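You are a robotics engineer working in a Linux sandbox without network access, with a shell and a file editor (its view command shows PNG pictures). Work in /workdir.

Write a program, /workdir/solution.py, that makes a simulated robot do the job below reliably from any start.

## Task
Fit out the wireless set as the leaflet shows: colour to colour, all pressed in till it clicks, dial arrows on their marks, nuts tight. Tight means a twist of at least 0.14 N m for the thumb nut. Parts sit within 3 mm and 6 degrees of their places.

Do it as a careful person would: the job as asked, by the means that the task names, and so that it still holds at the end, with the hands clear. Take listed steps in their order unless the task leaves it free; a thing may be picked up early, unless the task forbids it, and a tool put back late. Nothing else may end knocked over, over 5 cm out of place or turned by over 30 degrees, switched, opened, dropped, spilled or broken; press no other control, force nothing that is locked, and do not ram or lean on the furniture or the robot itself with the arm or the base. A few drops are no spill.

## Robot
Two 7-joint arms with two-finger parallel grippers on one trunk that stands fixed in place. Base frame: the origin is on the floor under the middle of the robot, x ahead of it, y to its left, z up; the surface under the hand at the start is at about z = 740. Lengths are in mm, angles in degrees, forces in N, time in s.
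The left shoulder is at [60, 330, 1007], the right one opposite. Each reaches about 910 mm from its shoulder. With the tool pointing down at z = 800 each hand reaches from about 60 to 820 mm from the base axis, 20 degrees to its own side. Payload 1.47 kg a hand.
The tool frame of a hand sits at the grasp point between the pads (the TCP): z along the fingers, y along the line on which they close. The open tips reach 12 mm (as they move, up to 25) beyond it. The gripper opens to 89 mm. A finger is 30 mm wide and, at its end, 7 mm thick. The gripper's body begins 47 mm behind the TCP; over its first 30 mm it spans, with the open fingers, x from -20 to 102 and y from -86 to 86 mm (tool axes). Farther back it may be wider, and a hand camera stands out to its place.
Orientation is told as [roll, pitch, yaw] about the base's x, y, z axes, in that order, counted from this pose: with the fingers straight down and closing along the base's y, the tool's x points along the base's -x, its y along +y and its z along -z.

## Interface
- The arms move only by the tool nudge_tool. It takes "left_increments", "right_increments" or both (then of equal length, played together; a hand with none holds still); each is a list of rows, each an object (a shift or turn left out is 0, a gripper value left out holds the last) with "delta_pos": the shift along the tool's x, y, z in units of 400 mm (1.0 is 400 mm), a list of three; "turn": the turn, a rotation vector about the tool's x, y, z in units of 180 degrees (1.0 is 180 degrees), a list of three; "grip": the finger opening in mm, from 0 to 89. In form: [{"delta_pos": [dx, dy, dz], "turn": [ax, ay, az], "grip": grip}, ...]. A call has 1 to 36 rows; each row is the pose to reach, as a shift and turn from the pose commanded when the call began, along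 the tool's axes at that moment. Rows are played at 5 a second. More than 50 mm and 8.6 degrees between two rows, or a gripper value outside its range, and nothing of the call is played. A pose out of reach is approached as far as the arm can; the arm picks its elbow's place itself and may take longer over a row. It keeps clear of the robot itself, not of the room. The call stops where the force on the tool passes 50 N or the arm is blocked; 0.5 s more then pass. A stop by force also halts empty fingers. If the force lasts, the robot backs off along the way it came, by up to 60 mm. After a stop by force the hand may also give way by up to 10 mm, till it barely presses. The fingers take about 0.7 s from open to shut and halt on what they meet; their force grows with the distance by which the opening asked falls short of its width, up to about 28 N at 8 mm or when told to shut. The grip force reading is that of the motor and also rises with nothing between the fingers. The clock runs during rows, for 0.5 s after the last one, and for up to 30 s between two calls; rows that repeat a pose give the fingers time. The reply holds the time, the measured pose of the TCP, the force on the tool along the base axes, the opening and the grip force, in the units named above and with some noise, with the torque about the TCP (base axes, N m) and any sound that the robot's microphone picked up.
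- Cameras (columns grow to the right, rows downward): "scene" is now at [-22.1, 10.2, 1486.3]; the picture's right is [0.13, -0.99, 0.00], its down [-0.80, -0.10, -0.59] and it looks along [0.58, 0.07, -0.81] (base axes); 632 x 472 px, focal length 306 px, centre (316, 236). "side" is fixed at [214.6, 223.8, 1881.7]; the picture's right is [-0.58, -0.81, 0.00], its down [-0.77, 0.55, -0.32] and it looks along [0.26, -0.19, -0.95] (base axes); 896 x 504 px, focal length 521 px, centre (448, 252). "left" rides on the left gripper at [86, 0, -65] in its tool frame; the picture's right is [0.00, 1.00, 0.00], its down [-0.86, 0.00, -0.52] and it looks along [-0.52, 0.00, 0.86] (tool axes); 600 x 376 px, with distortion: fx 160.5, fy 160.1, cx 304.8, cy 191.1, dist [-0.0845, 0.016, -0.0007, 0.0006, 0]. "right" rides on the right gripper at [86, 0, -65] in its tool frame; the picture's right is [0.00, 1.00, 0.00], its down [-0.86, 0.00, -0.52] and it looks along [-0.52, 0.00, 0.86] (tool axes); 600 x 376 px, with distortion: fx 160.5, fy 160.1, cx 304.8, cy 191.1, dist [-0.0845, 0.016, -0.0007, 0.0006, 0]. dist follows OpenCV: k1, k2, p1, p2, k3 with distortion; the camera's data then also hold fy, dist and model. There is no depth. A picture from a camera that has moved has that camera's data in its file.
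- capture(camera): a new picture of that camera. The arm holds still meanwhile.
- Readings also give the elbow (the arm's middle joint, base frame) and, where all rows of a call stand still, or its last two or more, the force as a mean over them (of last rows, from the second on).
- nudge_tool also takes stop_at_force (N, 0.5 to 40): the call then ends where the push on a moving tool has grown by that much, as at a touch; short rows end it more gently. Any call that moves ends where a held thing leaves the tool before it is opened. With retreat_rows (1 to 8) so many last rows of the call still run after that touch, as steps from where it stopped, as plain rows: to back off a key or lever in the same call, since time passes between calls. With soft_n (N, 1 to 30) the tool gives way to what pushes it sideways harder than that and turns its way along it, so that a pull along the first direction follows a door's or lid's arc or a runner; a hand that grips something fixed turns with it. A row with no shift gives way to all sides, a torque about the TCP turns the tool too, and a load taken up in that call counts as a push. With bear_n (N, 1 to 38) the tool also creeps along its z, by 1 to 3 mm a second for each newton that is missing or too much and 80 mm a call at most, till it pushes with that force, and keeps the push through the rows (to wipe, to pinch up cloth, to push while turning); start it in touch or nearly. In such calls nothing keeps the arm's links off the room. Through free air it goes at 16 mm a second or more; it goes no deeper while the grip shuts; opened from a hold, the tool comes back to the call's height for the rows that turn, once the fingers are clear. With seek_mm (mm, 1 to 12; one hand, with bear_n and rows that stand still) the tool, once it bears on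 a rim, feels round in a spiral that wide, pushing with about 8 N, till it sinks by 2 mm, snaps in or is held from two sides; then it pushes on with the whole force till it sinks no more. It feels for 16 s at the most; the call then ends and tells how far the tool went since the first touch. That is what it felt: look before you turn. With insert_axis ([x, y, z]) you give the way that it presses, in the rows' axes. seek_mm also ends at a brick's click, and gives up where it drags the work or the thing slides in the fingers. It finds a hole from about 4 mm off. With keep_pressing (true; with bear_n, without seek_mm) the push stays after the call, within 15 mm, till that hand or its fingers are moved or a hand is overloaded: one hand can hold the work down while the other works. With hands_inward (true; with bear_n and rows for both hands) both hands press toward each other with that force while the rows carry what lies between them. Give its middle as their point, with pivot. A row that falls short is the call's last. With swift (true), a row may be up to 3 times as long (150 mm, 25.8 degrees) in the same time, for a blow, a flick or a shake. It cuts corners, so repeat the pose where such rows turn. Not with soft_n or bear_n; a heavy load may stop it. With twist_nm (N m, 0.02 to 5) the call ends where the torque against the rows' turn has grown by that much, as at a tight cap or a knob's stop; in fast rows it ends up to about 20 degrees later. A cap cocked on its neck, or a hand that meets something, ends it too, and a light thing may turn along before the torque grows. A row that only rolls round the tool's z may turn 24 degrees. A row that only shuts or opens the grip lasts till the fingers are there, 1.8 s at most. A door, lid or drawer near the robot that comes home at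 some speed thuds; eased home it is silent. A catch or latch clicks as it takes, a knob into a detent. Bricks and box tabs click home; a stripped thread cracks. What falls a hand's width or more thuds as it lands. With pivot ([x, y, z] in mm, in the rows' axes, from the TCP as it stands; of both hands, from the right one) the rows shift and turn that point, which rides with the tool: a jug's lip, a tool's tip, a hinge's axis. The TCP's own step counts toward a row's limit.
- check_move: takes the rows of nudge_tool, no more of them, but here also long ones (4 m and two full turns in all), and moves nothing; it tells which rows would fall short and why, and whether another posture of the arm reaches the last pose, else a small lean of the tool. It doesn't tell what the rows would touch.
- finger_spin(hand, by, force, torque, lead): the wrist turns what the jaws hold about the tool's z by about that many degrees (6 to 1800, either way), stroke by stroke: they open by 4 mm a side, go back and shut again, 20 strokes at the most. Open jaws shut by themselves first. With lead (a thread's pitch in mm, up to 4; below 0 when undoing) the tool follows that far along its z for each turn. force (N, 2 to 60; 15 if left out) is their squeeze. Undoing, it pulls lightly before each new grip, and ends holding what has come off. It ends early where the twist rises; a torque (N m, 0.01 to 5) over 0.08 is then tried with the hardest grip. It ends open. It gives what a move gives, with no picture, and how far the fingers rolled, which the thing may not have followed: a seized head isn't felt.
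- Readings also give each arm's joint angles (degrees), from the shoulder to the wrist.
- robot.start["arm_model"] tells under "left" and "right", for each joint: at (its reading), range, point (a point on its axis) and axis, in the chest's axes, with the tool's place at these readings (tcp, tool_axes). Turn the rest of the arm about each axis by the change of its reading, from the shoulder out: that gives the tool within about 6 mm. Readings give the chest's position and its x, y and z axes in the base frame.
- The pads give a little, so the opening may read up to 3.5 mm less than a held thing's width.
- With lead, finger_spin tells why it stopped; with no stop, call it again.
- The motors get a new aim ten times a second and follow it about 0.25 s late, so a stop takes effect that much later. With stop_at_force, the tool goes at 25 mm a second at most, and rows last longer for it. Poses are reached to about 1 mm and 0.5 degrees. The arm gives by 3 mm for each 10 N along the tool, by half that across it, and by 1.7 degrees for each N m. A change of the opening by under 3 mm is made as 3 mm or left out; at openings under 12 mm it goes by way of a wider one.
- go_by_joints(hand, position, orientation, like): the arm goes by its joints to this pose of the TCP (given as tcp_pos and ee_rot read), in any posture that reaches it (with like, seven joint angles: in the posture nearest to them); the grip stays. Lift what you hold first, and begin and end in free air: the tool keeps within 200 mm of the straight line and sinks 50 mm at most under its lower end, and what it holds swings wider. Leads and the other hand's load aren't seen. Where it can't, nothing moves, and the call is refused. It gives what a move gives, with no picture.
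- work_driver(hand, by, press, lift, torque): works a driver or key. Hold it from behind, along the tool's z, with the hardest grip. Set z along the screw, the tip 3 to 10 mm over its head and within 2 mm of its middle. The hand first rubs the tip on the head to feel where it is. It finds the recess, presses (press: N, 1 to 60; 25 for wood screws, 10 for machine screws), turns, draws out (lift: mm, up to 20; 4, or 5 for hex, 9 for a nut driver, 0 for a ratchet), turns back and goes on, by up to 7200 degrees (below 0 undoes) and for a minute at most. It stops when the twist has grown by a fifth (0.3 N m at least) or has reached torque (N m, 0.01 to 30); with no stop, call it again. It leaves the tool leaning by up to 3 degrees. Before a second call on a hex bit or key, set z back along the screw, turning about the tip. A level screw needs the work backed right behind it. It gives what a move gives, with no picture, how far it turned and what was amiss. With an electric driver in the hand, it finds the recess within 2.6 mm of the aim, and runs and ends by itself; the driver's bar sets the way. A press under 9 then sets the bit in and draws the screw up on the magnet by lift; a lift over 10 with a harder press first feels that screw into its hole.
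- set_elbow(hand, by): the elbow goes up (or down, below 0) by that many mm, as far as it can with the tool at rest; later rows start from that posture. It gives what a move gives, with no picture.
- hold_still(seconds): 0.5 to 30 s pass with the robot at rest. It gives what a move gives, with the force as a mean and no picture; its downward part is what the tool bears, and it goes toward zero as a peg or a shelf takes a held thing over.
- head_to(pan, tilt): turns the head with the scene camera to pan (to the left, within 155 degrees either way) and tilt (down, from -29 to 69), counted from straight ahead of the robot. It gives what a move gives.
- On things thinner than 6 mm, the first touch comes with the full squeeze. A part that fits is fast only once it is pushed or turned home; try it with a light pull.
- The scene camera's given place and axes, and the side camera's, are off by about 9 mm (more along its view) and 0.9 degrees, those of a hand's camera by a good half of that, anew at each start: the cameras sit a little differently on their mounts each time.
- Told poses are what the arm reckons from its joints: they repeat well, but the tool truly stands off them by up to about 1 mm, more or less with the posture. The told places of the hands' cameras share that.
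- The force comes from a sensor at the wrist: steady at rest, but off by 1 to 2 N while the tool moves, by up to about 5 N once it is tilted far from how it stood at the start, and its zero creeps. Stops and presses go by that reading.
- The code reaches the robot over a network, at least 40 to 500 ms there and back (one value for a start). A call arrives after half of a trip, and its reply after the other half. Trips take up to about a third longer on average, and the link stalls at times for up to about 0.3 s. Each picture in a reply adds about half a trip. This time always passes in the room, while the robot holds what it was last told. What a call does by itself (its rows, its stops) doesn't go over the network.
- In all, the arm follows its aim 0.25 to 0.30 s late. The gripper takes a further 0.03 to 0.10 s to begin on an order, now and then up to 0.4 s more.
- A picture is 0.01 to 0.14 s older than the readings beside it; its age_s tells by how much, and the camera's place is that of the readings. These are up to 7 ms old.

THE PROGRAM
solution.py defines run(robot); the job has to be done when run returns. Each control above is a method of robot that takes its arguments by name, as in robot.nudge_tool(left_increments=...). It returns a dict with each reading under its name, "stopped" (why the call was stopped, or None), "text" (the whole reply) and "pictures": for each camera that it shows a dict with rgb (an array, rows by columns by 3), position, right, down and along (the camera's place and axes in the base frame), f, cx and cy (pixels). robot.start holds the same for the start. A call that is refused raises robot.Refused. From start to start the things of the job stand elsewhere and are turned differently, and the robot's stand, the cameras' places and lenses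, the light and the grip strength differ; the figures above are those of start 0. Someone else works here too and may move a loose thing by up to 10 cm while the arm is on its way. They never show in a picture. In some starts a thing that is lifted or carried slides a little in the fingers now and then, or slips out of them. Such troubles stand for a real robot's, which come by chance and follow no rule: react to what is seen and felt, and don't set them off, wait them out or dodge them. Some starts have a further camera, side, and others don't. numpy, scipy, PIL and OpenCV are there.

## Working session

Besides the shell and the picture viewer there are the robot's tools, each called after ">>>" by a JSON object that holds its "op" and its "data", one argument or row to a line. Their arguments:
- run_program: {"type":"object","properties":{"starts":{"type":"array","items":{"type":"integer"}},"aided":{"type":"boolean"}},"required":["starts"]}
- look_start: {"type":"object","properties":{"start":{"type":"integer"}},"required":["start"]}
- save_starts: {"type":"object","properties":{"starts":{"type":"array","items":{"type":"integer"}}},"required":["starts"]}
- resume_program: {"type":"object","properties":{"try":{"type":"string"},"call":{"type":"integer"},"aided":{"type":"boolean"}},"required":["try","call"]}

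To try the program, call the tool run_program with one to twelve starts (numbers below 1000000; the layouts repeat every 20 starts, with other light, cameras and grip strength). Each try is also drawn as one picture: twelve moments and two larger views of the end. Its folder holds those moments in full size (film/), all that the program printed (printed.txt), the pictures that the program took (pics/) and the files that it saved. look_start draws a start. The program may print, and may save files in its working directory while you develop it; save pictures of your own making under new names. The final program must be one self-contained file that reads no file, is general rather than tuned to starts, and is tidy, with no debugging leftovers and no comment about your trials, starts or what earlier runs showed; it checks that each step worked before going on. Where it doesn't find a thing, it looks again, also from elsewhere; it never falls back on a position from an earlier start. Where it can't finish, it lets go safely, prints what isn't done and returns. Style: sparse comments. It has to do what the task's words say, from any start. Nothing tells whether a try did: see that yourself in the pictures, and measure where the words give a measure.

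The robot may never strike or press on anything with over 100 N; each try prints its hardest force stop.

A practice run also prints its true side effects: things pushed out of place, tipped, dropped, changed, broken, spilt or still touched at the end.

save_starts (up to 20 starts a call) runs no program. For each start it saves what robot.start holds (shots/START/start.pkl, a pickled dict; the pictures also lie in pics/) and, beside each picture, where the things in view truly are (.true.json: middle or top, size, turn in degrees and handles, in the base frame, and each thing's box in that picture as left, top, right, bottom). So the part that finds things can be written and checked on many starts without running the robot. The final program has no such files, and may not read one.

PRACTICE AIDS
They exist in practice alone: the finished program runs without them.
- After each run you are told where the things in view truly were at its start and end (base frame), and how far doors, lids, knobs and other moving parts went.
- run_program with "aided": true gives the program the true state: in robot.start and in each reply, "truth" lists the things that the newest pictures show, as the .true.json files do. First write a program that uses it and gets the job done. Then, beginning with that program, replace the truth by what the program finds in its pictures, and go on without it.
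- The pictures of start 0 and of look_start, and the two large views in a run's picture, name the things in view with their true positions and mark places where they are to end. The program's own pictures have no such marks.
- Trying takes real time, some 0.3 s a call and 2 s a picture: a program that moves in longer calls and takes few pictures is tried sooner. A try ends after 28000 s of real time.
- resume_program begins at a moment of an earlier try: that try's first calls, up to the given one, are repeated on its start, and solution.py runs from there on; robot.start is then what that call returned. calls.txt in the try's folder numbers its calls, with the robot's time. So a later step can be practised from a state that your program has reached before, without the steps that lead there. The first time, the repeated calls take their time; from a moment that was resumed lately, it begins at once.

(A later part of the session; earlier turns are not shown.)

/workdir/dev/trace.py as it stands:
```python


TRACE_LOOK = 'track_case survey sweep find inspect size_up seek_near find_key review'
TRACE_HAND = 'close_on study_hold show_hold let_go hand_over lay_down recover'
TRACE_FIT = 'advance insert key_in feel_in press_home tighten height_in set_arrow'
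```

```bash
cd /workdir && cat src/h_room.py src/i_find.py
```

```text
# ---------------------------------------------------------------- the work place

LEVEL = np.diag([0.01, 0.01, 1e5, 1e5, 1e5, 0.01])
TRAY_SHAPE, RACK_SHAPE = Shape(20).block((-160, 160), (-95, 95), (-16, 0), "pine"), Shape(6)
for ring in itertools.product((36, 121), (-42.5, 42.5)):
    RACK_SHAPE.lathe([(20.5, 0, "pine"), (20.5, 6, "pine"), (15, 6, "pine"), (15, 0, "pine")], pose(pos=[*ring, 0]))


def blend(views, points, read, cover, reach=1e4, wanted=None):
    """The mean of what read(view, pixels) gives at each point, the near views counting most, and its weight."""
    total, weight = 0, np.zeros(points.shape[:-1] + (1,), np.float32)
    for view in views:
        distance = np.linalg.norm(points - view.eye, axis=-1)
        seen = distance < reach
        if wanted:
            seen[seen] = wanted(view.eye, points[seen])
        seen[seen] = view.shows(points[seen], cover)
        trust = (250 / np.maximum(distance[seen, None], 220)) ** 3
        values = read(view, view.project(points[seen])[:, None])
        total = total + np.zeros(points.shape[:-1] + values.shape[1:], np.float32)
        total[seen] += trust * values
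        weight[seen] += trust
    return total / (weight + 0.01), weight[..., 0]


def painted(*paints):
    return lambda view, pixels: view.paint(pixels, np.array([PAINTS.index(paint) for paint in paints]))


def corners_of(solids):
    signs = np.array(list(itertools.product((-1, 1), repeat=3)))
    return carry(solids.frames, solids.halves[:, None] * signs).reshape(-1, 3)


def leaning_wall(x, right, left):
    """What bounds a card stand whose foot begins at x."""
    return box((0, 400), (right, left), (0, 268)).moved(pose(spin(Y, 9), [x, 0, TABLE]))


def stepped_wall(starts, ys):
    cuts = np.r_[0, np.nonzero(np.diff(starts))[0] + 1, len(ys) - 1]
    return union(leaning_wall(starts[a], ys[a] - 5, ys[b] + 5) for a, b in zip(cuts, cuts[1:]))


def hollow_stand(x, middle):
    """A card stand from behind: the foot, which begins at x, the board that leans over it, and two gussets."""
    sides = (middle - 216, middle + 216)
    board = box((0, 90), sides, (-300, 5)).moved(pose(spin(Y, -29), [x + 28, 0, 1003]))
    return board + box((x, x + 200), sides, (0, TABLE + 3)) + union(leaning_wall(x, y - 12, y + 12) for y in (middle - 126, middle + 126))


def find_tray(views, case, end, step=5):
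    """The frame of the top of the tray beyond this end of the case: the oblong of pale pine that stands out best."""
    def pale(view, pixels):
        return (painted("pine")(view, pixels) + ramp(view.tones(pixels)[0] + 0.4, 1.0)) / 2

    middle, (a, b), best = case @ pose(spin(Z, 90), [340 * end, 0, TRAY]), (160 // step, 95 // step), (-9, None)
    for yaw in range(-21, 22, 3):
        frame = middle @ pose(spin(Z, yaw))
        layer, weight = blend(views, level_grid(frame, 300, 220, 0, step), pale, CASE.moved(case))
        layer = np.dstack([layer[..., 0], np.ones(weight.shape, np.float32)]) * (weight[..., None] > 0.01)

        def mean(along, across, dx=0, dy=0):
            sums = np.roll(cv2.blur(layer, (along, across)), (-dy, -dx), axis=(0, 1))[b + 4:-b - 4, a + 4:-a - 4]
            return (sums[..., 0] + 0.03) / (sums[..., 1] + 0.06)

        sides = [mean(3, 2 * b, dx=s * (a - 1)) - mean(3, 2 * b, dx=s * (a + 2)) for s in (-1, 1)]
        sides += [mean(2 * a, 3, dy=s * (b - 1)) - mean(2 * a, 3, dy=s * (b + 2)) for s in (-1, 1)]
        score = np.mean(sides, axis=0) + np.min(sides, axis=0) / 2 + mean(2 * a, 2 * b) / 2
        row, col = np.unravel_index(score.argmax(), score.shape)
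        if score.max() > best[0]:
            best = score.max(), frame @ pose(pos=[(col + a + 4) * step - 300, (row + b + 4) * step - 220, 0])
    return best[1]


class Room:
    """The table with the case and the trays on it, and the bounds within which the hands keep."""

    def __init__(self, case, trays=()):
        self.case, self.trays, self.extras, self.holders = case, trays, Solids(), Solids()
        low, high = self.spread()
        self.near, self.right, self.left, self.far = low[0] - 150, low[1] - 400, high[1] + 400, high[0]
        self.back = self.stands = leaning_wall(self.far - 5, -2000, 2000)

    def blocks(self):
        return CASE.moved(self.case) + union(TRAY_SHAPE.solids.moved(tray) for tray in self.trays)

    def spread(self):
        return np.sort(corners_of(self.blocks()), axis=0)[[0, -1]]

    def ground(self):
        table = box((self.near - 6, self.far + 400), (self.right - 6, self.left + 6), (TABLE - 60, TABLE))
        return table + self.blocks() + self.extras

    def fittings(self):
        return (POSTS + CLIP_SOLIDS).moved(self.case) + self.holders

    def walls(self):
        sides = ((self.right, -1, 70, 800), (self.left, 1, 5, 835))
        return self.stands + union(box((start, 1500), (edge + way * gap, edge + way * 900), (0, top)) for edge, way, *low in sides
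                                 for start, gap, top in ((0, *low), (0, 260, 1100), (self.far + 60, 70, 1050)))

    def level(self, points):
        """The height of the table, tray or panel at these places."""
        blocks = self.blocks()
        over = blocks.distances(points * (1, 1, 0) + (TABLE + 8) * Z) < 0
        return np.max(np.where(over, blocks.frames[:, 2, 3] + blocks.halves[:, 2], TABLE), axis=-1).round()

    def belief(self, place):
        """How far a match counts at this place: the leaflet's pictures and the valve sockets look like parts."""
        return 1.0 if self.back.distance(place) > 0 and POSTS.moved(self.case).distance(place) > -4 else 0.7

    def inside(self, points, by=0.0):
        return (points[..., 0] > self.near + by) & (points[..., 1] > self.right + by) & (points[..., 1] < self.left - by)

    def measure(self, views, step=3):
        """Refine the trays, and find the valve rack and the table's edges."""
        self.trays = refine(TRAY_SHAPE, self.trays, views, (10, 6, 4, 3, 2), CASE.moved(self.case), LEVEL)
        racks = np.concatenate([self.trays, self.trays @ pose(spin(Z, 180))])
        self.extras = RACK_SHAPE.solids.moved(racks[edge_score(RACK_SHAPE, racks, views).argmax()])
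        low, high = self.spread()
        grid = level_grid(pose(pos=(low + high) / 2 * (1, 1, 0)), 450, 900, TABLE, step)
        wood, weight = blend(views, grid, painted("wood"), self.blocks().grown(2))
        wood, xs, ys = np.where(weight > 0.01, wood[..., 0], 0.5), grid[0, :, 0], grid[:, 0, 1]

        def edge(places, share, start, way):
            beyond = places[(way * (places - start) > 10) & (share < 0.3)]
            return way * np.min(way * beyond, initial=way * start + 250)

        self.near, self.far = edge(xs, wood[(ys > low[1]) & (ys < high[1])].mean(axis=0), low[0], -1), high[0]
        share = wood[:, (xs > low[0]) & (xs < high[0])].mean(axis=1)
        self.right, self.left = edge(ys, share, low[1], -1), edge(ys, share, high[1], 1)

    def measure_back(self, views, cover, step=3):
        """Wall off what is not bare wood behind the work."""
        grid = level_grid(pose(pos=[self.far + 30, (self.left + self.right) / 2, 0]), 120, (self.left - self.right) / 2 - 15, TABLE, step)
        red, weight = blend(views, grid, lambda view, pixels: view.tones(pixels)[1], self.blocks().grown(2) + cover.grown(4))
        red, xs, ys, seen = red[..., 0], grid[0, :, 0], grid[:, 0, 1], weight > 0.02
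        other = seen & (red < 0.45 * np.median(red[seen & (xs < self.far - 20)])) & (xs > self.far - 6)
        other = ndimage.binary_opening(other, np.ones((3, 2)))
        starts = ndimage.grey_closing(np.where(other, xs, xs[-1]).min(axis=1), 21, mode="nearest")
        starts = ndimage.grey_opening(starts, 11, mode="nearest") // 6 * 6
        self.back = self.stands = stepped_wall(starts, ys)
        left = ys > self.left - 560
        foot = left & (starts < starts[left].min() + 20)
        if 380 < np.ptp(ys[foot]) < 445 and foot.sum() * step > 330:
            self.stands = stepped_wall(starts + 100 * foot, ys) + hollow_stand(np.median(starts[foot]), ys[foot].min() + 211)


# ---------------------------------------------------------------- finding the parts

@dataclass(eq=False)
class Patch:
    """How a part shows from above: a spot or ring of one paint, its heights, its places on the part, and the part's likely turns."""
    paint: str
    radius: float
    heights: tuple
    anchors: list
    turns: np.ndarray
    hole: float = 0.0


@dataclass(eq=False)
class Kind:
    """A kind of part: its patches, the tilts at which it rests, a match that leaves no doubt, and how high a holder may carry it."""
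    name: str
    patches: list
    rests: tuple
    sure: float
    raised: float = 0.0
    round: bool = True

    @property
    def shape(self):
        return SHAPES[self.name]

    @property
    def sort(self):
        return self.name.split()[-1]

    @property
    def keyed(self):
        return self.sort in ("dial", "valve")

    @property
    def size(self):
        return np.linalg.norm(self.shape.hull, axis=1).max()

    @property
    def flip(self):
        """The half turn that swaps the part's ends and keeps its patch in place."""
        return shifted(REVERSE, 2 * np.mean(self.patches[0].anchors, axis=0))

    @cached_property
    def grasps(self):
        return Grasps(self)


def spun(turns, step):
    return (turns[:, None] @ spin(Z, np.arange(0, 360, step))).reshape(-1, 3, 3)


def coil_patches(paint, radius):
    return [Patch(paint, radius, (16, 32), [0 * Z], spun(resting_turns((0, 25, 55), 24), 30) @ spin(Y, 90), 14),
            Patch(paint, 15, (56,), [(radius - 8) * Z], spin(Z, np.arange(0, 180, 12)))]


REVERSE = pose(spin(Y, 180))
ANY_TURN = resting_turns((0, 22, 45, 68, 90, 112, 135, 158, 180), 22)
DIAL_TURNS = np.r_[spun(resting_turns((0, 22), 25), 24), resting_turns((70, 130, 180), 30)]
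KINDS = {kind.name: kind for kind in [
    *[Kind(f"{paint} coil", coil_patches(paint, radius), (90, -90, 0), 0.45, round=False) for paint, radius in COIL_RADII.items()],
    *[Kind(f"{name} valve", [Patch(paint, 19, (32, 56), np.outer((4 + extra / 2, 18 + extra), Z), ANY_TURN)], (0, 82.5), 0.46)
      for name, paint, extra in (("blue", "blue", 0), ("orange", "orange", 12), ("silver", "mirror", 0))],
    Kind("link", [Patch("copper", 8, (8,), np.outer((-32, -16, 0, 16, 32), X), spin(Z, np.arange(0, 180, 10)))], (0,), 0.55, 8, False),
    Kind("dial", [Patch("silver", 31, (8, 16), [-4 * Z], DIAL_TURNS)], (0, 180), 0.45),
    *[Kind(f"{paint} plug", [Patch(paint, 8, (8,), np.outer((0, 5, 10), Z), ANY_TURN)], (89, 180), 0.55) for paint, _, _ in PLUG_SOCKETS],
    Kind("nut", [Patch("brass", 10, (8,), [3 * Z], resting_turns((0, 45, 90, 135, 180), 45))], (0, 46, 90, 180), 0.55),
    Kind("knob", [Patch("cream", 12, (16,), [0 * Z], resting_turns((0, 45, 90, 135, 180), 30))], (0, 90, 180), 0.58),
    Kind("cartridge", [Patch("cream", 7, (8,), np.outer((-14, -7, 0, 7, 14), Z), resting_turns((90,), 12))], (90,), 0.5, 4)]}

HOLDERS = {"link": union(box((15 * side, 21 * side), (-15, 15), (-10, -2.4)) for side in (-1, 1)),
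           "cartridge": union(box((-3, 10), (-10, 10), (17 * side, 29 * side)) for side in (-1, 1))}


@dataclass(eq=False)
class Part:
    kind: Kind
    frame: np.ndarray = None
    score: float = 0.0
    seat: "Seat" = None
    left_in: "Seat" = None
    socketed: bool = False
    troubles: int = 0
    fell_at: np.ndarray = None
    missed: list = field(default_factory=list)

    @property
    def solids(self):
        return Solids() if self.frame is None else self.kind.shape.solids.moved(self.frame)

    def fall(self):
        self.frame, self.fell_at = None, self.frame[:3, 3]


def levelled(kind, frames):
    """Round parts spun about their axis till their y lies level."""
    return frames @ pose(spin(Z, np.degrees(np.arctan2(-frames[..., 2, 1], -frames[..., 2, 0])) * kind.round))


def gaps(kind, frames, ground):
    return ground.distance(carry(frames, kind.shape.hull)).min(axis=-1)


def settled(kind, frames, ground):
    """The nearest poses in which the part rests squarely."""
    ups = spin(Y, np.array(kind.rests))[:, 2] @ levelled(kind, frames)[:, :3, :3].swapaxes(1, 2)
    frames = pose(align(ups[np.arange(len(ups)), ups[..., 2].argmax(axis=1)], Z) @ frames[:, :3, :3], frames[:, :3, 3])
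    gap = gaps(kind, frames, ground)
    return shifted(frames, np.outer(np.where(np.abs(gap - kind.raised) < np.abs(gap), kind.raised, 0) - gap, Z))


def match(kind, frames, views, cover, ground=None):
    """How well the views bear out each pose; less for one that floats above the ground or cuts into it."""
    score = np.sqrt(edge_score(kind.shape, frames, views, cover, 0.3) * skin_score(kind.shape, frames, views, cover))
    if ground is None:
        return score
    gap = gaps(kind, frames, ground)
    return score / np.sqrt(1 + (np.minimum(gap + 0.7, 0) / 4) ** 2 + (np.maximum(gap - kind.raised - 1, 0) / 12) ** 2)


def best_views(views, place, cover, count):
    seeing = [view for view in views if view.shows(place[None] + 6 * Z, cover)[0]]
    return sorted(seeing, key=lambda view: np.linalg.norm(view.eye - place))[:count]


def hole_depth(frame, views, cover):
    """Above zero if the middle of a knob's underside looks darker than the ring about it, below zero if it looks plain."""
    middles, ring = carry(frame, np.r_[circle(6) * 1.2, [0 * Z]] - 11.3 * Z), carry(frame, circle(12) * 6.5 - 11.3 * Z)
    total = 0.0
    for view in views:
        facing = dot(unit(middles[-1] - view.eye), frame[:3, 2])
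        if facing > 0.4 and view.shows(middles - frame[:3, 2], cover).all():
            dark = np.percentile(view.tones(view.project(ring))[0], 30) - view.tones(view.project(middles))[0].min()
            total += np.clip(dark - 0.2, -0.2, 0.4) * (facing * 150 / np.linalg.norm(middles[-1] - view.eye)) ** 2
    return total


def polish(kind, frames, views, cover, ground):
    """The best pose near these or their reverses, free or resting squarely, and its match."""
    free = refine(kind.shape, np.r_[frames, frames @ kind.flip], views, (4, 3, 2, 1.5), cover)
    square = refine(kind.shape, settled(kind, free, ground), views, (3, 2, 1.5), cover, LEVEL)
    frames, props = np.r_[free, square], np.sum(ground.distances(carry(free, kind.shape.hull)).min(axis=1) < 2.5, axis=1)
    scores = match(kind, frames, views, cover, ground)
    pick = np.argmax(scores * np.r_[np.where(props > 1, 0.95, 0.8), np.ones(len(square))])
    best = frames[pick]
    if kind.name == "knob" and hole_depth(best @ REVERSE, views, cover) > hole_depth(best, views, cover):
        best = best @ REVERSE
    return best, scores[pick]


def fit_at(kind, patch, place, views, cover, ground):
    """The best pose of a kind of part whose patch is near this place, and its match."""
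    cover, ground = cover.near(place, 130), ground.near(place, 80)
    views = best_views(views, place, cover, 6)
    if len(views) < 2:
        return pose(pos=place), 0.0
    frames = np.concatenate([pose(patch.turns, place - patch.turns @ anchor) for anchor in patch.anchors])
    frames = shifted(frames, np.outer(np.clip(-gaps(kind, frames, ground), -10, 10), Z))
    rough = skin_score(kind.shape, frames, views[:3], cover) + edge_score(kind.shape, frames, views[:3], cover, slack=2.5)
    rough /= 1 + (np.minimum(gaps(kind, frames, ground), 0) / 12) ** 2
    frames = refine(kind.shape, frames[np.argsort(-rough)[:12]], views, (patch.radius / 4 + 4, 5, 4), cover)
    return polish(kind, frames[np.argsort(-match(kind, frames, views, cover, ground))[:3]], views, cover, ground)


def stands_out(layer, patch, step):
    """How much more of the paint lies within the patch's outline than about it and in its hole."""
    size = round(1.5 * patch.radius / step) + 1
    radii = np.hypot(*np.mgrid[-size:size + 1, -size:size + 1]) * step
    inner = ramp(patch.radius - radii, step) * ramp(radii - patch.hole, step) if patch.hole else ramp(patch.radius - radii, step)
    outer = ramp(radii - patch.radius - step, step) * (radii <= size * step) + 4 * (radii < patch.hole - step)
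    return cv2.filter2D(layer, -1, inner / inner.sum() - outer / outer.sum())


def leads(kinds, views, room, low, high, step=4):
    """For each kind, the patches that stand out between the bounds, with their places, best first."""
    def on_wood(eye, points):
        behind = eye + (points - eye) * ((eye[2] - TABLE) / (eye[2] - points[:, 2:]))
        return (room.inside(behind) & (CASE.moved(room.case).distance(behind + 20 * Z) > 0)) | (points[:, 2] > PANEL)

    grid = level_grid(pose(pos=[*(low + high)[:2] / 2, 0]), *(high - low)[:2] / 2, 0, step)
    grid[..., 2] = room.level(grid)
    likely = (grid[..., 2] <= high[2]) * np.where(room.back.distance(grid + Z) > 0, 1, 0.3)
    wanted, layers = {(height, patch.paint) for kind in kinds for patch in kind.patches for height in patch.heights}, {}
    for height, group in itertools.groupby(sorted(wanted), key=lambda item: item[0]):
        paints = [paint for _, paint in group]
        volume, weight = blend(views, grid + height * Z, painted(*paints), room.blocks().grown(-1), 340, on_wood)
        layers.update({(paint, height): volume[..., k] * (weight > 0.3) for k, paint in enumerate(paints)})
    found = {kind: [] for kind in kinds}
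    for kind in kinds:
        for patch in kind.patches:
            score = np.array([stands_out(layers[patch.paint, height], patch, step) * likely for height in patch.heights])
            span = round(2 * patch.radius / step) + 1
            peaks = (score == ndimage.maximum_filter(score, (3, span, span))) & (score > 0.1)
            places = (grid + np.array(patch.heights)[:, None, None, None] * Z)[peaks]
            found[kind] += [(value, patch, place) for value, place in zip(score[peaks], places)]
    return {kind: [item[1:] for item in sorted(items, key=lambda item: -item[0])] for kind, items in found.items()}


def find_parts(parts, others, views, room, low, high):
    """Give each of the parts the pose between the bounds that matches best: the sure ones first, then the doubtful."""
    kinds, missing = [kind for kind in KINDS.values() if any(part.kind is kind for part in parts)], list(parts)
    waiting, fits = leads(kinds, views, room, low, high), []
    taken, ground = union(part.solids for part in others), room.ground()

    def accept(kind, frame, score):
        nonlocal taken
        part = next((part for part in missing if part.kind is kind), None)
        if part and room.inside(frame[:3, 3], 4) and gaps(kind, frame, taken) > -4 and taken.distance(frame[:3, 3]) > 0:
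            part.frame, part.score = frame, score
            taken += part.solids
            missing.remove(part)

    for tries in (2, 3, 5):
        for kind in kinds:
            for _ in range(tries):
                waiting[kind] = [(patch, place) for patch, place in waiting[kind] if taken.distance(place) > 2]
                if waiting[kind] and any(part.kind is kind for part in missing):
                    frame, score = fit_at(kind, *waiting[kind].pop(0), views, ground.grown(-1) + taken, ground + taken)
                    fits.append((kind, frame, score * room.belief(frame[:3, 3])))
                    if fits[-1][2] > kind.sure:
                        accept(*fits.pop())
    for kind, frame, score in sorted(fits, key=lambda fit: -fit[2] / fit[0].sure):
        if score > 0.65 * kind.sure:
            accept(kind, frame, score)
```

```bash
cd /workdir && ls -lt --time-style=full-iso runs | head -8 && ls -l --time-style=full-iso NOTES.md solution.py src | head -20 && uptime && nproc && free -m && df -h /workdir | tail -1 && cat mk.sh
```

```text
total 376
drwxr-xr-x 4 agent agent 4096 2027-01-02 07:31:50.508744100 +0000 016_start714
drwxr-xr-x 4 agent agent 4096 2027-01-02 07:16:04.540784512 +0000 016_start719
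drwxr-xr-x 4 agent agent 4096 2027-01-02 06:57:34.904831917 +0000 016_start707
drwxr-xr-x 4 agent agent 4096 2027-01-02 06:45:14.420863551 +0000 016_start710
drwxr-xr-x 4 agent agent 4096 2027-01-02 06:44:52.308864496 +0000 016_start700
drwxr-xr-x 4 agent agent 4096 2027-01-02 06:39:41.624877769 +0000 016_start712
drwxr-xr-x 4 agent agent 4096 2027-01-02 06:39:03.824879384 +0000 016_start706
-rw-r--r-- 1 agent agent  12352 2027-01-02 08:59:04.238364745 +0000 NOTES.md
-rw-r--r-- 1 agent agent 145606 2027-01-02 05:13:16.682735379 +0000 solution.py

src:
total 156
-rw-r--r-- 1 agent agent  3057 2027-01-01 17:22:18.272237181 +0000 a_geom.py
-rw-r--r-- 1 agent agent  3683 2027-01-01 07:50:44.645641158 +0000 b_kin.py
-rw-r--r-- 1 agent agent  3959 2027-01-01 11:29:13.460064558 +0000 c_solid.py
-rw-r--r-- 1 agent agent  5248 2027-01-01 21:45:42.183613918 +0000 d_view.py
-rw-r--r-- 1 agent agent  8578 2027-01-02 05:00:14.011253151 +0000 e_case.py
-rw-r--r-- 1 agent agent  8805 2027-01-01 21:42:55.099162306 +0000 f_shape.py
-rw-r--r-- 1 agent agent  6329 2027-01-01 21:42:55.099824598 +0000 g_fit.py
-rw-r--r-- 1 agent agent  8068 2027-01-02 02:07:59.061199185 +0000 h_room.py
-rw-r--r-- 1 agent agent 11373 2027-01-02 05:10:42.842472676 +0000 i_find.py
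-rw-r--r-- 1 agent agent 15382 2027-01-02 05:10:42.841197703 +0000 j_arm.py
-rw-r--r-- 1 agent agent  8451 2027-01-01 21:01:42.197037154 +0000 k_grasp.py
-rw-r--r-- 1 agent agent 11527 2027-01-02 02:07:09.942278102 +0000 l_plan.py
-rw-r--r-- 1 agent agent 19249 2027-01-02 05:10:42.841676874 +0000 m_look.py
-rw-r--r-- 1 agent agent 24289 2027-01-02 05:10:42.850047603 +0000 n_job.py
 21:11:22 up 1 day, 15:54,  0 users,  load average: 0.00, 0.01, 0.00
2
               total        used        free      shared  buff/cache   available
Mem:            3984         332        3640          13         243        3652
Swap:              0           0           0
/dev/vda        252G   13G   70G  15% /
# mk.sh [SUBSETS expr | clean]
cd /workdir; rm -f /tmp/claim_*
cat src/*.py > solution.py
if [ "$1" != clean ]; then (cat dev/trace.py; echo "SUBSETS = ${1:-None}"; cat dev/wrap.py) >> solution.py; fi
python -c "import ast;ast.parse(open('solution.py').read())"; wc -l solution.py
```

```bash
cd /workdir && cp solution.py dev/solution_016.py && printf 'def run(robot):\n    robot.hold_still(seconds=0.5)\n' > solution.py
```

```text
(no output)
```

>>> {"op": "resume_program", "data": {
  "try": "016_start702",
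  "call": 1
}}

```text
start 702: the program ran to its end; ended at 3 s after 1 calls; force stops 0; side effects: none; picture: runs/017_start702/film.png
truly, at the start (base frame, mm): wireless case middle [493.0, 178.0, 792.0], turned 84.0 degrees; copper link middle [440.0, -150.0, 766.0], turned -90.0 degrees; thumb nut middle [464.0, 513.0, 763.0], turned -76.0 degrees; thumb nut middle [562.0, 652.0, 747.0], turned 100.0 degrees; resistor cartridge middle [503.0, -205.0, 766.0], turned -90.0 degrees; small knob middle [675.0, 73.0, 751.0], turned -100.0 degrees; small knob middle [712.0, -22.0, 751.0], turned 132.0 degrees; tuning dial middle [654.0, -295.0, 751.0], turned -18.0 degrees; tuning dial middle [568.0, -252.0, 765.0], turned 179.0 degrees; red plug middle [695.0, 312.0, 747.0], turned 15.0 degrees; yellow plug middle [698.0, 640.0, 747.0], turned 123.0 degrees; blue plug middle [505.0, 642.0, 747.0], turned 163.0 degrees; green coil middle [680.0, -150.0, 792.0], turned -90.0 degrees; red coil middle [680.0, -212.0, 788.0], turned -90.0 degrees; cream coil middle [695.0, 162.0, 749.0], turned -53.0 degrees; silver valve middle [611.0, 656.0, 759.0], turned 147.0 degrees
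truly, at the end (base frame, mm): wireless case middle [493.0, 178.0, 792.0], turned 84.0 degrees; copper link middle [440.0, -150.0, 766.0], turned -90.0 degrees; thumb nut middle [464.0, 513.0, 763.0], turned -76.0 degrees; thumb nut middle [562.0, 652.0, 747.0], turned 100.0 degrees; resistor cartridge middle [503.0, -205.0, 766.0], turned -90.0 degrees; small knob middle [675.0, 73.0, 751.0], turned -100.0 degrees; small knob middle [712.0, -22.0, 751.0], turned 132.0 degrees; tuning dial middle [654.0, -295.0, 751.0], turned -18.0 degrees; tuning dial middle [568.0, -252.0, 765.0], turned 179.0 degrees; red plug middle [695.0, 312.0, 747.0], turned 15.0 degrees; yellow plug middle [698.0, 640.0, 747.0], turned 123.0 degrees; blue plug middle [505.0, 642.0, 747.0], turned 163.0 degrees; green coil middle [680.0, -150.0, 792.0], turned -90.0 degrees; red coil middle [680.0, -212.0, 788.0], turned -90.0 degrees; cream coil middle [695.0, 162.0, 749.0], turned -53.0 degrees; silver valve middle [611.0, 656.0, 759.0], turned 147.0 degrees
```

```bash
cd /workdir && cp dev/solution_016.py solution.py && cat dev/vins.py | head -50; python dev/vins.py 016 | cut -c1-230
```

```text
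# valve insertions: python dev/vins.py 014 [start]
import sys,glob,re
def vec(s): return [float(x) for x in re.findall(r'-?\d+\.?\d*',s)]
for d in sorted(glob.glob(f'/workdir/runs/{sys.argv[1]}_*{sys.argv[2] if len(sys.argv)>2 else ""}')):
    L=open(d+'/log.txt').read().split('\n'); out=None; first=False
    for i,l in enumerate(L):
        s=l.strip()
        if s.startswith('#'): last=s
        if s.startswith('> insert') : first=True
        if s.startswith('> key_in'):
            t=last.split('['); tz=vec(t[1])[2]; pz=vec(s.split('[')[1])[2]; hz=vec(s.split('seat ')[1].split('[')[1])[2]
            base=tz-(pz-hz); tilt=max(map(abs,vec(t[2])[:2]))
            T=s.split('T-off')[1].split('>')[0] if 'T-off' in s else ''
            if T and max(map(abs,vec(T)[:3]))>30: T=''
            if T: v=vec(T); own=vec(s.split(' x')[1].split(' ')[0])[0]; T=f'T{v[0]:.1f},{v[1]:.1f},{v[2]:.1f} dy{(v[3]-90-own+180)%360-180:.0f} t{v[4]:.0f}'
            out=f"{d[-3:]}@{i+1}{'' if first else ' +'} {s.split('<')[1][:3]} t{tilt:.0f} {T}:"; first=False; pushing=False
        elif out and s.startswith('> push'): out+=' P'; pushing=True
        elif out and s.startswith('#') and ('stop_at_force' in s or pushing):
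            z=vec(s.split('[')[1])[2]-base; c='*' if 'snap' in s else ''
            out+=f" {z:.0f}{c}" + (f"({vec(s.split('[')[3])[2]:.0f})" if pushing else '' if 'asked' in s else 'n')
        elif out and (s.startswith(('< push','! key_in','< key_in False'))): print(out[:170], 'X' if 'False' in s else ''); out=None
700@1756 sil t0 T0.3,1.1,-2.0 dy1 t1: 11 P 7(2) 5(6) 4(11) -1*(12) -1(0) 
700@1834 blu t0 : 11 P 6(2) 5(6) 4(12) -1*(11) -1(2) 
700@1936 sil t15 : 12 P 11(6) 5(7) 4(12) 0*(14) 0(1) 
700@2036 ora t15 : 11 P 10(5) 4(9) 4(13) 4(19) -1*(13) -1(0) 
702@1151 sil t0 : 11 P 6(0) 5(6) 4(10) -1*(14) -1(-0) 
702@1253 blu t15 : 10 P 6(1) 5(5) 3(13) -2*(11) -2(0) 
702@1355 sil t0 T0.6,-0.2,-2.0 dy2 t0: 11 P 7(2) 5(5) 4(12) -1*(10) -1(-1) 
702@1409 ora t0 : 10 P 5(2) 5(7) 4(12) 2(17) -2*(13) -2(-1) 
703@1605 sil t0 : 10 P 9(6) 4(9) 3(15) -1*(19) -1(2) 
703@1704 blu t15 : 11 P 10(5) 5(8) 4(15) -1*(18) -1(1) 
703@1816 sil t15 T0.9,-0.2,-2.3 dy2 t1: 11 P 10(5) 5(8) 4(13) -1*(17) -1(0) 
703@1912 ora t15 : 10 P 10(5) 4(7) 2(14) -1*(19) -1(1) 
706@1329 sil t0 T0.8,0.4,-1.2 dy-3 t0: 11 P 6(2) 5(5) 4(11) -1*(12) -1(0) 
706@1436 blu t15 : 11 P 7(2) 5(7) 4(12) -1*(11) -1(3) 
706@1549 sil t15 : 16 16 16 16 16 10 P 5(1) 4(6) 3(10) -2*(9) -2(3) 
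706@1701 ora t15 : 11 P 6(2) 4(7) 4(12) -1*(9) -1(2) 
707@1539 sil t15 T0.2,-0.1,-1.4 dy-2 t1: 15 P 12(0) 10(5) 5(5) 4(12) -1*(9) -1(-3) 
707@1687 blu t0 : 16 P 16(7) 15(13) 15(20) 15(0) 
707@1768 + blu t0 : 16 16 16 16 16 16 16 X
707@1802 + blu t0 : 16 16 16 16 16 16 15 P 15(8) 15(14) 15(20) 15(-0) 
707@2039 blu t15 : 11 P 6(0) 5(5) 4(12) -1*(10) -1(0) 
707@2143 sil t15 : 10 P 9(6) 4(5) 3(13) -2*(15) -2(3) 
707@2305 ora t15 : 15 P 16(6) 6(1) 5(4) 3(11) -2*(11) -2(2) 
709@1142 sil t0 : 11 P 10(6) 5(7) 3(14) -1*(17) -1(1) 
709@1244 blu t0 : 11 P 10(5) 4(4) 4(8) 3(14) -2*(16) -2(1) 
709@1350 sil t15 T-0.5,0.9,-1.5 dy3 t0: 11 P 10(6) 4(8) 3(13) -1*(18) -1(1) 
709@1473 ora t15 : 11 P 11(6) 6(6) 5(9) 4(15) -1*(16) -0(2) 
710@1537 sil t15 : 11 P 10(6) 4(6) 3(15) -1*(16) -1(1) 
710@1719 blu t15 : 11 P 11(6) 4(7) 3(14) -1*(17) -1(2) 
710@1777 sil t15 T-1.3,0.4,-0.9 dy1 t0: 10 P 9(6) 4(4) 4(8) 2(14) -2*(16) -2(2) 
710@1898 ora t30 : 8 P 7(5) 5(11) 5(18) 5(23) 5(-1) 
711@1090 sil t15 : 11 P 10(6) 4(6) 4(15) -0*(19) -1(2) 
711@1191 blu t15 : 10 P 10(6) 5(8) 3(15) -1*(19) -1(3) 
711@1305 sil t15 T-1.0,-0.8,-1.4 dy2 t0: 10 P 10(5) 5(5) 4(8) 3(14) -1*(16) -1(0) 
711@1405 ora t15 : 12 P 11(4) 5(4) 4(9) 3(14) -1*(17) -1(1) 
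712@1247 sil t15 T2.7,-3.4,0.3 dy-4 t3: 15 P 15(10) 15(16) 15(21) 15(22) 15(1) 
712@1331 + sil t26 T2.3,-3.6,3.1 dy-6 t5: 12 P 12(10) 6(6) 1(4) 1(12) -0(21) -0(22) -0(2) 
712@1425 + sil t23 T0.6,-2.2,-0.1 dy-5 t5: 9 P 8(9) 3(8) 3(17) 3(24) 3(1) 
712@1600 sil t15 T2.3,-1.1,-0.8 dy-3 t3: 10 P 8(6) 3(6) 2(13) 2(20) 1(21) 1(1) 
712@1711 blu t15 : 11 P 10(8) 5(7) 3(14) -1*(18) -1(2) 
712@1815 sil t0 : 11 P 10(8) 5(7) 3(14) -1*(14) -1(2) 
712@1915 ora t0 : 14 P 12(4) 10(7) 5(7) 4(12) -1*(10) -1(0) 
714@2226 sil t15 : 14 P 14(6) 14(13) 13(20) 13(21) 13(0) 
714@2369 sil t15 : 9 P 8(6) 4(7) 4(15) 3(24) 3(1) 
714@2465 + sil t14 : 14 P 14(6) 15(12) 14(19) 14(20) 14(22) 14(0) 
714@2557 + sil t13 : 13 P 13(6) 13(14) 13(22) 13(1) 
714@2703 sil t15 T0.8,0.8,-1.9 dy-5 t0: 11 P 10(5) 5(8) 5(15) 5(22) 5(1) 
714@2831 blu t15 : 11 P 10(5) 4(8) 3(13) -2*(16) -2(1) 
714@3194 ora t15 : 10 P 10(5) 4(4) 4(8) 3(14) -1*(18) -1(1) 
717@1356 sil t15 T1.0,-0.1,-1.5 dy4 t0: 10 P 10(7) 4(9) 3(15) -2*(22) -2(3) 
717@1466 blu t15 : 11 P 10(6) 4(5) 4(10) 4(16) -1*(17) -1(3) 
717@1584 sil t15 : 11 P 10(7) 4(6) 4(10) 3(16) -1*(20) -1(2) 
717@1708 ora t30 : 11 P 10(6) 5(6) 4(10) 3(14) -1*(18) -1(3) 
719@1295 sil t15 : 11 P 10(5) 5(4) 5(8) 3(14) -1*(18) -1(0) 
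719@1397 blu t30 : 11 P 10(5) 4(6) 3(12) -2*(14) -2(1) 
719@1462 sil t15 T1.6,2.1,-0.1 dy-4 t3: 15 P 15(5) 15(11) 15(20) 15(21) 15(0) 
719@1543 + sil t15 T1.3,2.8,5.4 dy-4 t7: 10 P 10(6) 10(12) 10(20) 10(21) 10(0) 
719@1624 + sil t3 T2.0,2.6,4.7 dy-4 t6: 10 P 10(6) 10(13) 10(20) 10(23) 10(1) 
719@1770 sil t15 T0.5,2.9,-0.0 dy3 t2: 15 P 15(5) 15(12) 15(19) 15(21) 15(0) 
719@1864 + sil t27 T3.7,-0.4,0.8 dy5 t14: 15 P 15(6) 15(12) 15(21) 15(21) 15(0) 
719@1944 + sil t41 T3.5,-0.1,2.7 dy5 t14: 13 P 13(6) 12(12) 13(18) 13(22) 12(0) 
719@2111 sil t15 T-0.7,1.7,-1.1 dy-7 t2: 10 P 10(5) 6(9) 5(17) 5(21) 5(-0) 
719@2237 ora t15 : 8 P 7(5) 6(10) 6(17) 6(22) 6(1) 
```

```bash
cd /workdir && cat dev/wrap.py dev/ed.py; cat dev/fake.py | head -170
```

```text
# ================================================================ DEV WRAPPER
import os, pickle, time, traceback, functools
np.set_printoptions(precision=1, suppress=True, linewidth=200)
LOG = open('log.txt', 'w'); EVENTS = []; DEPTH = [0]; STATE = {'n': 0, 't': 0, 'truth': [], 'job': None}
def log(*a): print(' ' * DEPTH[0] + ' '.join(map(str, a)), file=LOG, flush=True)
def claim(n=40):
    for k in range(n):
        try: os.close(os.open(f'/tmp/claim_{k}', os.O_CREAT | os.O_EXCL)); return k
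        except FileExistsError: pass
    return 0
class Proxy:
    def __init__(s, r): s.r = r; s.start = r.start; s.Refused = r.Refused
    def __getattr__(s, name):
        def f(**kw):
            t = time.time(); STATE['n'] += 1
            if STATE['t'] > 4800: raise RuntimeError('too long')
            try: r = getattr(s.r, name)(**kw)
            except s.r.Refused as e:
                log('REFUSED', name, str(e)[:90], *([np.round(kw['like']), 'from', np.round(STATE['q' + kw['hand']])] if 'like' in kw else [])); raise
            if r.get('truth'): STATE['truth'] = r['truth']
            if name == 'capture': return r
            STATE['t'] = r['time']; STATE.update({'q' + h: r[h + '_joint angles'] for h in HANDS})
            if 'like' in kw and np.abs(np.subtract(kw['like'], STATE['q' + kw['hand']])).max() > 8: log('STRAYED', np.round(kw['like']), np.round(STATE['q' + kw['hand']]))
            h = kw.get('hand') or ('left' if 'left_increments' in kw else 'right')
            extra = [l[:110] for l in r['text'].split('\n') if l and not l.startswith(('left_', 'right_', 'time', 'chest', 'head pan', 'stopped', 'truth')) and 'joints allow' not in l and 'camera moved' not in l]
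            opts = {k: v for k, v in kw.items() if k in ('stop_at_force', 'bear_n', 'seek_mm', 'twist_nm', 'by')}
            log(f"#{STATE['n']} {name[:5]} {h[0]} t={r['time']:.0f}", np.array(r[h + '_tcp_pos']), np.round(r[h + '_ee_rot']), 'F', np.array(r[h + '_contact_force']), 'g', r[h + '_grip_width'],
                opts or '', (r['stopped'] or '').replace('stopped in row','row').replace('; the commanded pose is now the measured one','').replace(' hand)',')')[:70], extra or '', '%.0fs' % (time.time() - t))
            return r
        return f
def fr(f):
    if f is None: return 'None'
    return f"{f[:3, 3]} z{(f[:3, 2] * 100).round().astype(int)} x{np.degrees(np.arctan2(f[1, 0], f[0, 0])):.0f}"
def truth_of(part):
    if part.frame is None: return ''
    c = [t for t in STATE['truth'] if 'centre' in t and part.kind.name in t['name']]
    if not c: return ''
    t = min(c, key=lambda t: np.linalg.norm(t['centre'] - part.frame[:3, 3]))
    return f"| T-off {np.array(t['centre']) - part.frame[:3, 3]} " + ' '.join(f'{k}={t[k]}' for k in t if k in ('turn', 'tilt', 'turn_deg', 'tilt_deg', 'yaw'))
def brief(x):
    if isinstance(x, Part): return f'<{x.kind.name} {fr(x.frame)} s={x.score:.2f} {truth_of(x)}>'
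    if isinstance(x, Arm): return x.hand + (' ' + brief(x.load) if x.load else '')
    if isinstance(x, Seat): return f'seat {x.kind.name}'
    if isinstance(x, Grip): return f'grip {x.arm.hand} w{x.width:.0f} {fr(x.frame)}'
    if isinstance(x, Move): return f'move {x.cost:.1f} {[brief(g) for g in x.grips]} -> {fr(x.target)} {"SEAT" if x.seat else "REST"}'
    if isinstance(x, View): return f'v{x.n}'
    if isinstance(x, Kind): return x.name
    if isinstance(x, np.ndarray): return fr(x) if x.shape == (4, 4) else str(x) if x.size < 5 else f'arr{x.shape}'
    if isinstance(x, (list, tuple)): return '[' + ' '.join(map(brief, x[:5])) + ']'
    if isinstance(x, float): return f'{x:.2f}'
    if isinstance(x, Solids): return ''
    return str(x)[:60]
def plain(x):
    if isinstance(x, Part): return ('part', x.kind.name, x.frame, x.score, x.seat is not None)
    if isinstance(x, Arm): return ('arm', x.hand, x.tool, x.width, x.hold, plain(x.load), x.q)
    if isinstance(x, View): return ('view', x.n)
    if isinstance(x, Seat): return ('seat', x.kind.name, x.frame)
    if isinstance(x, Kind): return ('kind', x.name)
    if isinstance(x, Grip): return ('grip', x.arm.hand, x.frame, x.width)
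    if isinstance(x, Move): return ('move', x.cost, plain(x.grips), x.target, x.seat is not None)
    if isinstance(x, (list, tuple)): return [plain(y) for y in x]
    if isinstance(x, Solids): return None
    return x
def dump():
    j = STATE['job']
    if j and j.room:
        r = j.room; sol = lambda s: (s.frames, s.halves, s.rounded)
        pickle.dump(dict(events=EVENTS, views=VIEWS, cams={a.hand: (a.camera.mount, a.camera.steel) for a in j.arms},
                         room=dict(holders=sol(r.holders), case=r.case, trays=r.trays, extras=sol(r.extras), back=sol(r.back), stands=sol(r.stands), near=r.near, far=r.far, left=r.left, right=r.right),
                         start={k: v for k, v in j.arms[0].robot.start.items() if k != 'pictures'}), open('events.pkl', 'wb'))
def traced(owner, name, after=True):
    f = getattr(owner, name) if owner else globals()[name]
    @functools.wraps(f)
    def g(*a, **k):
        args = a[1:] if owner else a
        if owner in (Fitter, Lookout, Handler): STATE['job'] = a[0]
        before = [brief(x) for x in args]; log('>', name, *before); DEPTH[0] += 1; c = time.process_time()
        ev = dict(name=name, n0=STATE['n'], args=plain(args), parts=plain(STATE['job'].parts) if STATE['job'] else None); EVENTS.append(ev)
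        try:
            r = f(*a, **k)
        except Trouble as e:
            DEPTH[0] -= 1; log('!', name, 'TROUBLE', e); ev.update(n1=STATE['n'], trouble=str(e)); dump(); raise
        DEPTH[0] -= 1; ev.update(n1=STATE['n'], after=plain(args), result=plain(r), truth=STATE['truth'])
        if after: log('<', name, '' if r is None else brief(r), *[brief(x) for x, b in zip(args, before) if brief(x) != b], 'cpu %.1f' % (time.process_time() - c))
        if name in ('advance', 'survey'): dump()
        return r
    setattr(owner, name, g) if owner else globals().__setitem__(name, g)
VIEWS = {}
_capture = Arm.capture
def capture(self):
    v = _capture(self); v.n = STATE['n']; VIEWS[v.n] = (self.hand, v.tool, self.width)
    off = np.linalg.norm(v.told[:3, 3] - (v.tool @ CAMERA)[:3, 3])
    return v
Arm.capture = capture
_init = Trouble.__init__
def _trouble(self, *a): _init(self, *a); log('~', str(a[0])[:100]) if 'refused' not in a[0] else None
Trouble.__init__ = _trouble
for _n in TRACE_LOOK.split(): traced(Lookout, _n)
for _n in TRACE_FIT.split(): traced(Fitter, _n)
for _n in TRACE_HAND.split(): traced(Handler, _n)
traced(None, 'fit_hold')
for _n in ('route', 'put_aside', 'in_the_way', 'snatch'): traced(Planner, _n)
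traced(None, 'best_spin'); traced(Arm, 'push')
_leaflet, _run = leaflet, run
def run(robot):
    k = claim(); log('BEGIN', k, time.strftime('%X'), os.getcwd())
    try:
        if SUBSETS:
            seats = leaflet(); seats = [seats[i] for i in SUBSETS[k % len(SUBSETS)]]
            Fitter(Proxy(robot)).fit_out(seats)
            print([(s.kind.name, s.done) for s in seats])
        else: _run(Proxy(robot))
    except Exception:
        log(traceback.format_exc()); print(traceback.format_exc()[-500:])
    dump()
    import resource
    log('END', time.strftime('%X'), 'cpu %.0f' % time.process_time(), 'rss', resource.getrusage(resource.RUSAGE_SELF).ru_maxrss // 1024, 't', STATE['t'])
def sub(f,a,b):
    f='/workdir/'+(f if '/' in f else __import__('glob').glob(f'/workdir/src/{f}_*.py')[0][9:])
    s=open(f).read(); assert s.count(a)==1,(f,a,s.count(a)); open(f,'w').write(s.replace(a,b))
def cut(f,a,b,new):
    f='/workdir/'+(f if '/' in f else __import__('glob').glob(f'/workdir/src/{f}_*.py')[0][9:])
    s=open(f).read(); assert s.count(a)==1,(f,a,s.count(a)); i=s.index(a); j=s.index(b,i+1) if b else len(s); open(f,'w').write(s[:i]+new+s[j:])
# kinematic dry run with perception stubbed: python dev/fake.py N
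exec(open('/workdir/dev/base.py').read())
n=int(sys.argv[1]); os.makedirs(f'/tmp/fake{n}',exist_ok=True); os.chdir(f'/tmp/fake{n}')
exec(open('/workdir/dev/trace.py').read()); SUBSETS=None; exec(compile(open('/workdir/dev/wrap.py').read(),'/workdir/dev/wrap.py','exec'))
ROOM,FOUND=pickle.load(open(f'/workdir/ds/found{n}.pkl','rb'))
class Fake:
    class Refused(Exception): pass
    def __init__(s):
        s.start=pickle.load(open(f'/workdir/shots/{n}/start.pkl','rb')); s.st={k:v for k,v in s.start.items() if k.startswith(HANDS)}; s.t=0
        s.K={h:Kinematics(s.start['arm_model'][h],pose(np.array(s.start['chest axes']).T,s.start['chest position'])) for h in HANDS}
        s.T={h:pose(from_angles(s.st[h+'_ee_rot']),s.st[h+'_tcp_pos']) for h in HANDS}
    def put(s,h,T,q=None):
        q0=np.array(s.st[h+'_joint angles']) if q is None else np.array(q); _,Q,_=s.K[h].postures(T[None],.5)
        d=np.abs(Q-q0).max(1) if len(Q) else [999]
        if np.min(d)>30: log('FAKE UNREACHED',fr(T),np.min(d)); return False
        s.T[h]=T; s.st[h+'_joint angles']=Q[d.argmin()].tolist(); s.st[h+'_tcp_pos']=T[:3,3].tolist(); s.st[h+'_ee_rot']=to_angles(T[:3,:3]); return True
    def reply(s,text='',stopped=None): return dict(s.st,time=s.t,text=text,stopped=stopped)
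    def nudge_tool(s,**kw):
        for h in HANDS:
            rows=kw.get(h+'_increments')
            if not rows: continue
            assert len(rows)<=36,len(rows); T0=s.T[h]; s.t+=len(rows)*.2+.5
            for r in rows:
                if not s.put(h,T0@twist(np.r_[np.array(r.get('delta_pos',[0,0,0]))*400,np.array(r.get('turn',[0,0,0]))*180])): break
                if 'grip' in r: s.st[h+'_grip_width']=r['grip'] if r['grip']>0 or len(rows)>1 else WANT[0]
            if 'bear_n' in kw:
                s.t+=14; s.put(h,shifted(s.T[h],-WANT[1]*Z)); return s.reply('heard: snap' if WANT[2] else '')
        return s.reply()
    def go_by_joints(s,hand,position,orientation,like):
        s.t+=np.abs(np.array(like)-s.st[hand+'_joint angles']).max()/55+1.2; s.put(hand,pose(from_angles(orientation),position),like); return s.reply()
    def finger_spin(s,hand,**k): s.t+=140; s.put(hand,shifted(s.T[hand],-4*Z)); return s.reply('','torque')
    def capture(s,camera):
        C=s.T[camera]@CAMERA; return dict(text='',pictures={camera:dict(s.start['pictures'][camera],position=C[:3,3],right=C[:3,0],down=C[:3,1],along=C[:3,2])})
WANT=[0,0,0]
_c=Handler.close_on
def close_on(self,part,grip,*a): WANT[0]=grip.width-1; return _c(self,part,grip,*a)
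Handler.close_on=close_on
_i=Fitter.insert
def insert(self,arm,seat,target): WANT[1]=seat.entry+3; WANT[2]=seat.kind.name not in('link','nut','knob','dial'); return _i(self,arm,seat,target)
Fitter.insert=insert
def touch(self,depth,force=4): self.nudge(shifted(self.aim,-(depth-8.5)*Z)); self.stopped='force'
def push(self,force,depth=12): self.state['clicks']+=1; return 4
Arm.touch,Arm.push=touch,push
spot_case=lambda v,*a:([ROOM.case],.4); find_tray=lambda v,c,e:ROOM.trays[(e+1)//2]; balance=lambda *a:None
calibrate=lambda v,c,*a:(c,np.ones(50,bool)); tune=lambda v,g,c:g[0]
def measure(self,v): self.near,self.right,self.left,self.far,self.extras=ROOM.near,ROOM.right,ROOM.left,ROOM.far,ROOM.extras
def measure_back(self,v,c): self.back,self.stands=ROOM.back,ROOM.stands
Room.measure,Room.measure_back=measure,measure_back
def find_parts(parts,*a):
    for p in parts:
        for i,(k,f,s) in enumerate(FOUND):
            if k==p.kind.name: p.frame,p.score=f,s; del FOUND[i]; break
_refine=refine
def refine(shape,frames,views,*a): _refine(shape,frames,views,*a); return frames
match=lambda k,f,*a:np.full(len(f),.6); polish=lambda k,f,*a:(f[0],.6); fit_at=lambda k,p,pl,*a:(pose(),0); best_spin=lambda k,f,*a:(f,.6)
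run(Fake())
```

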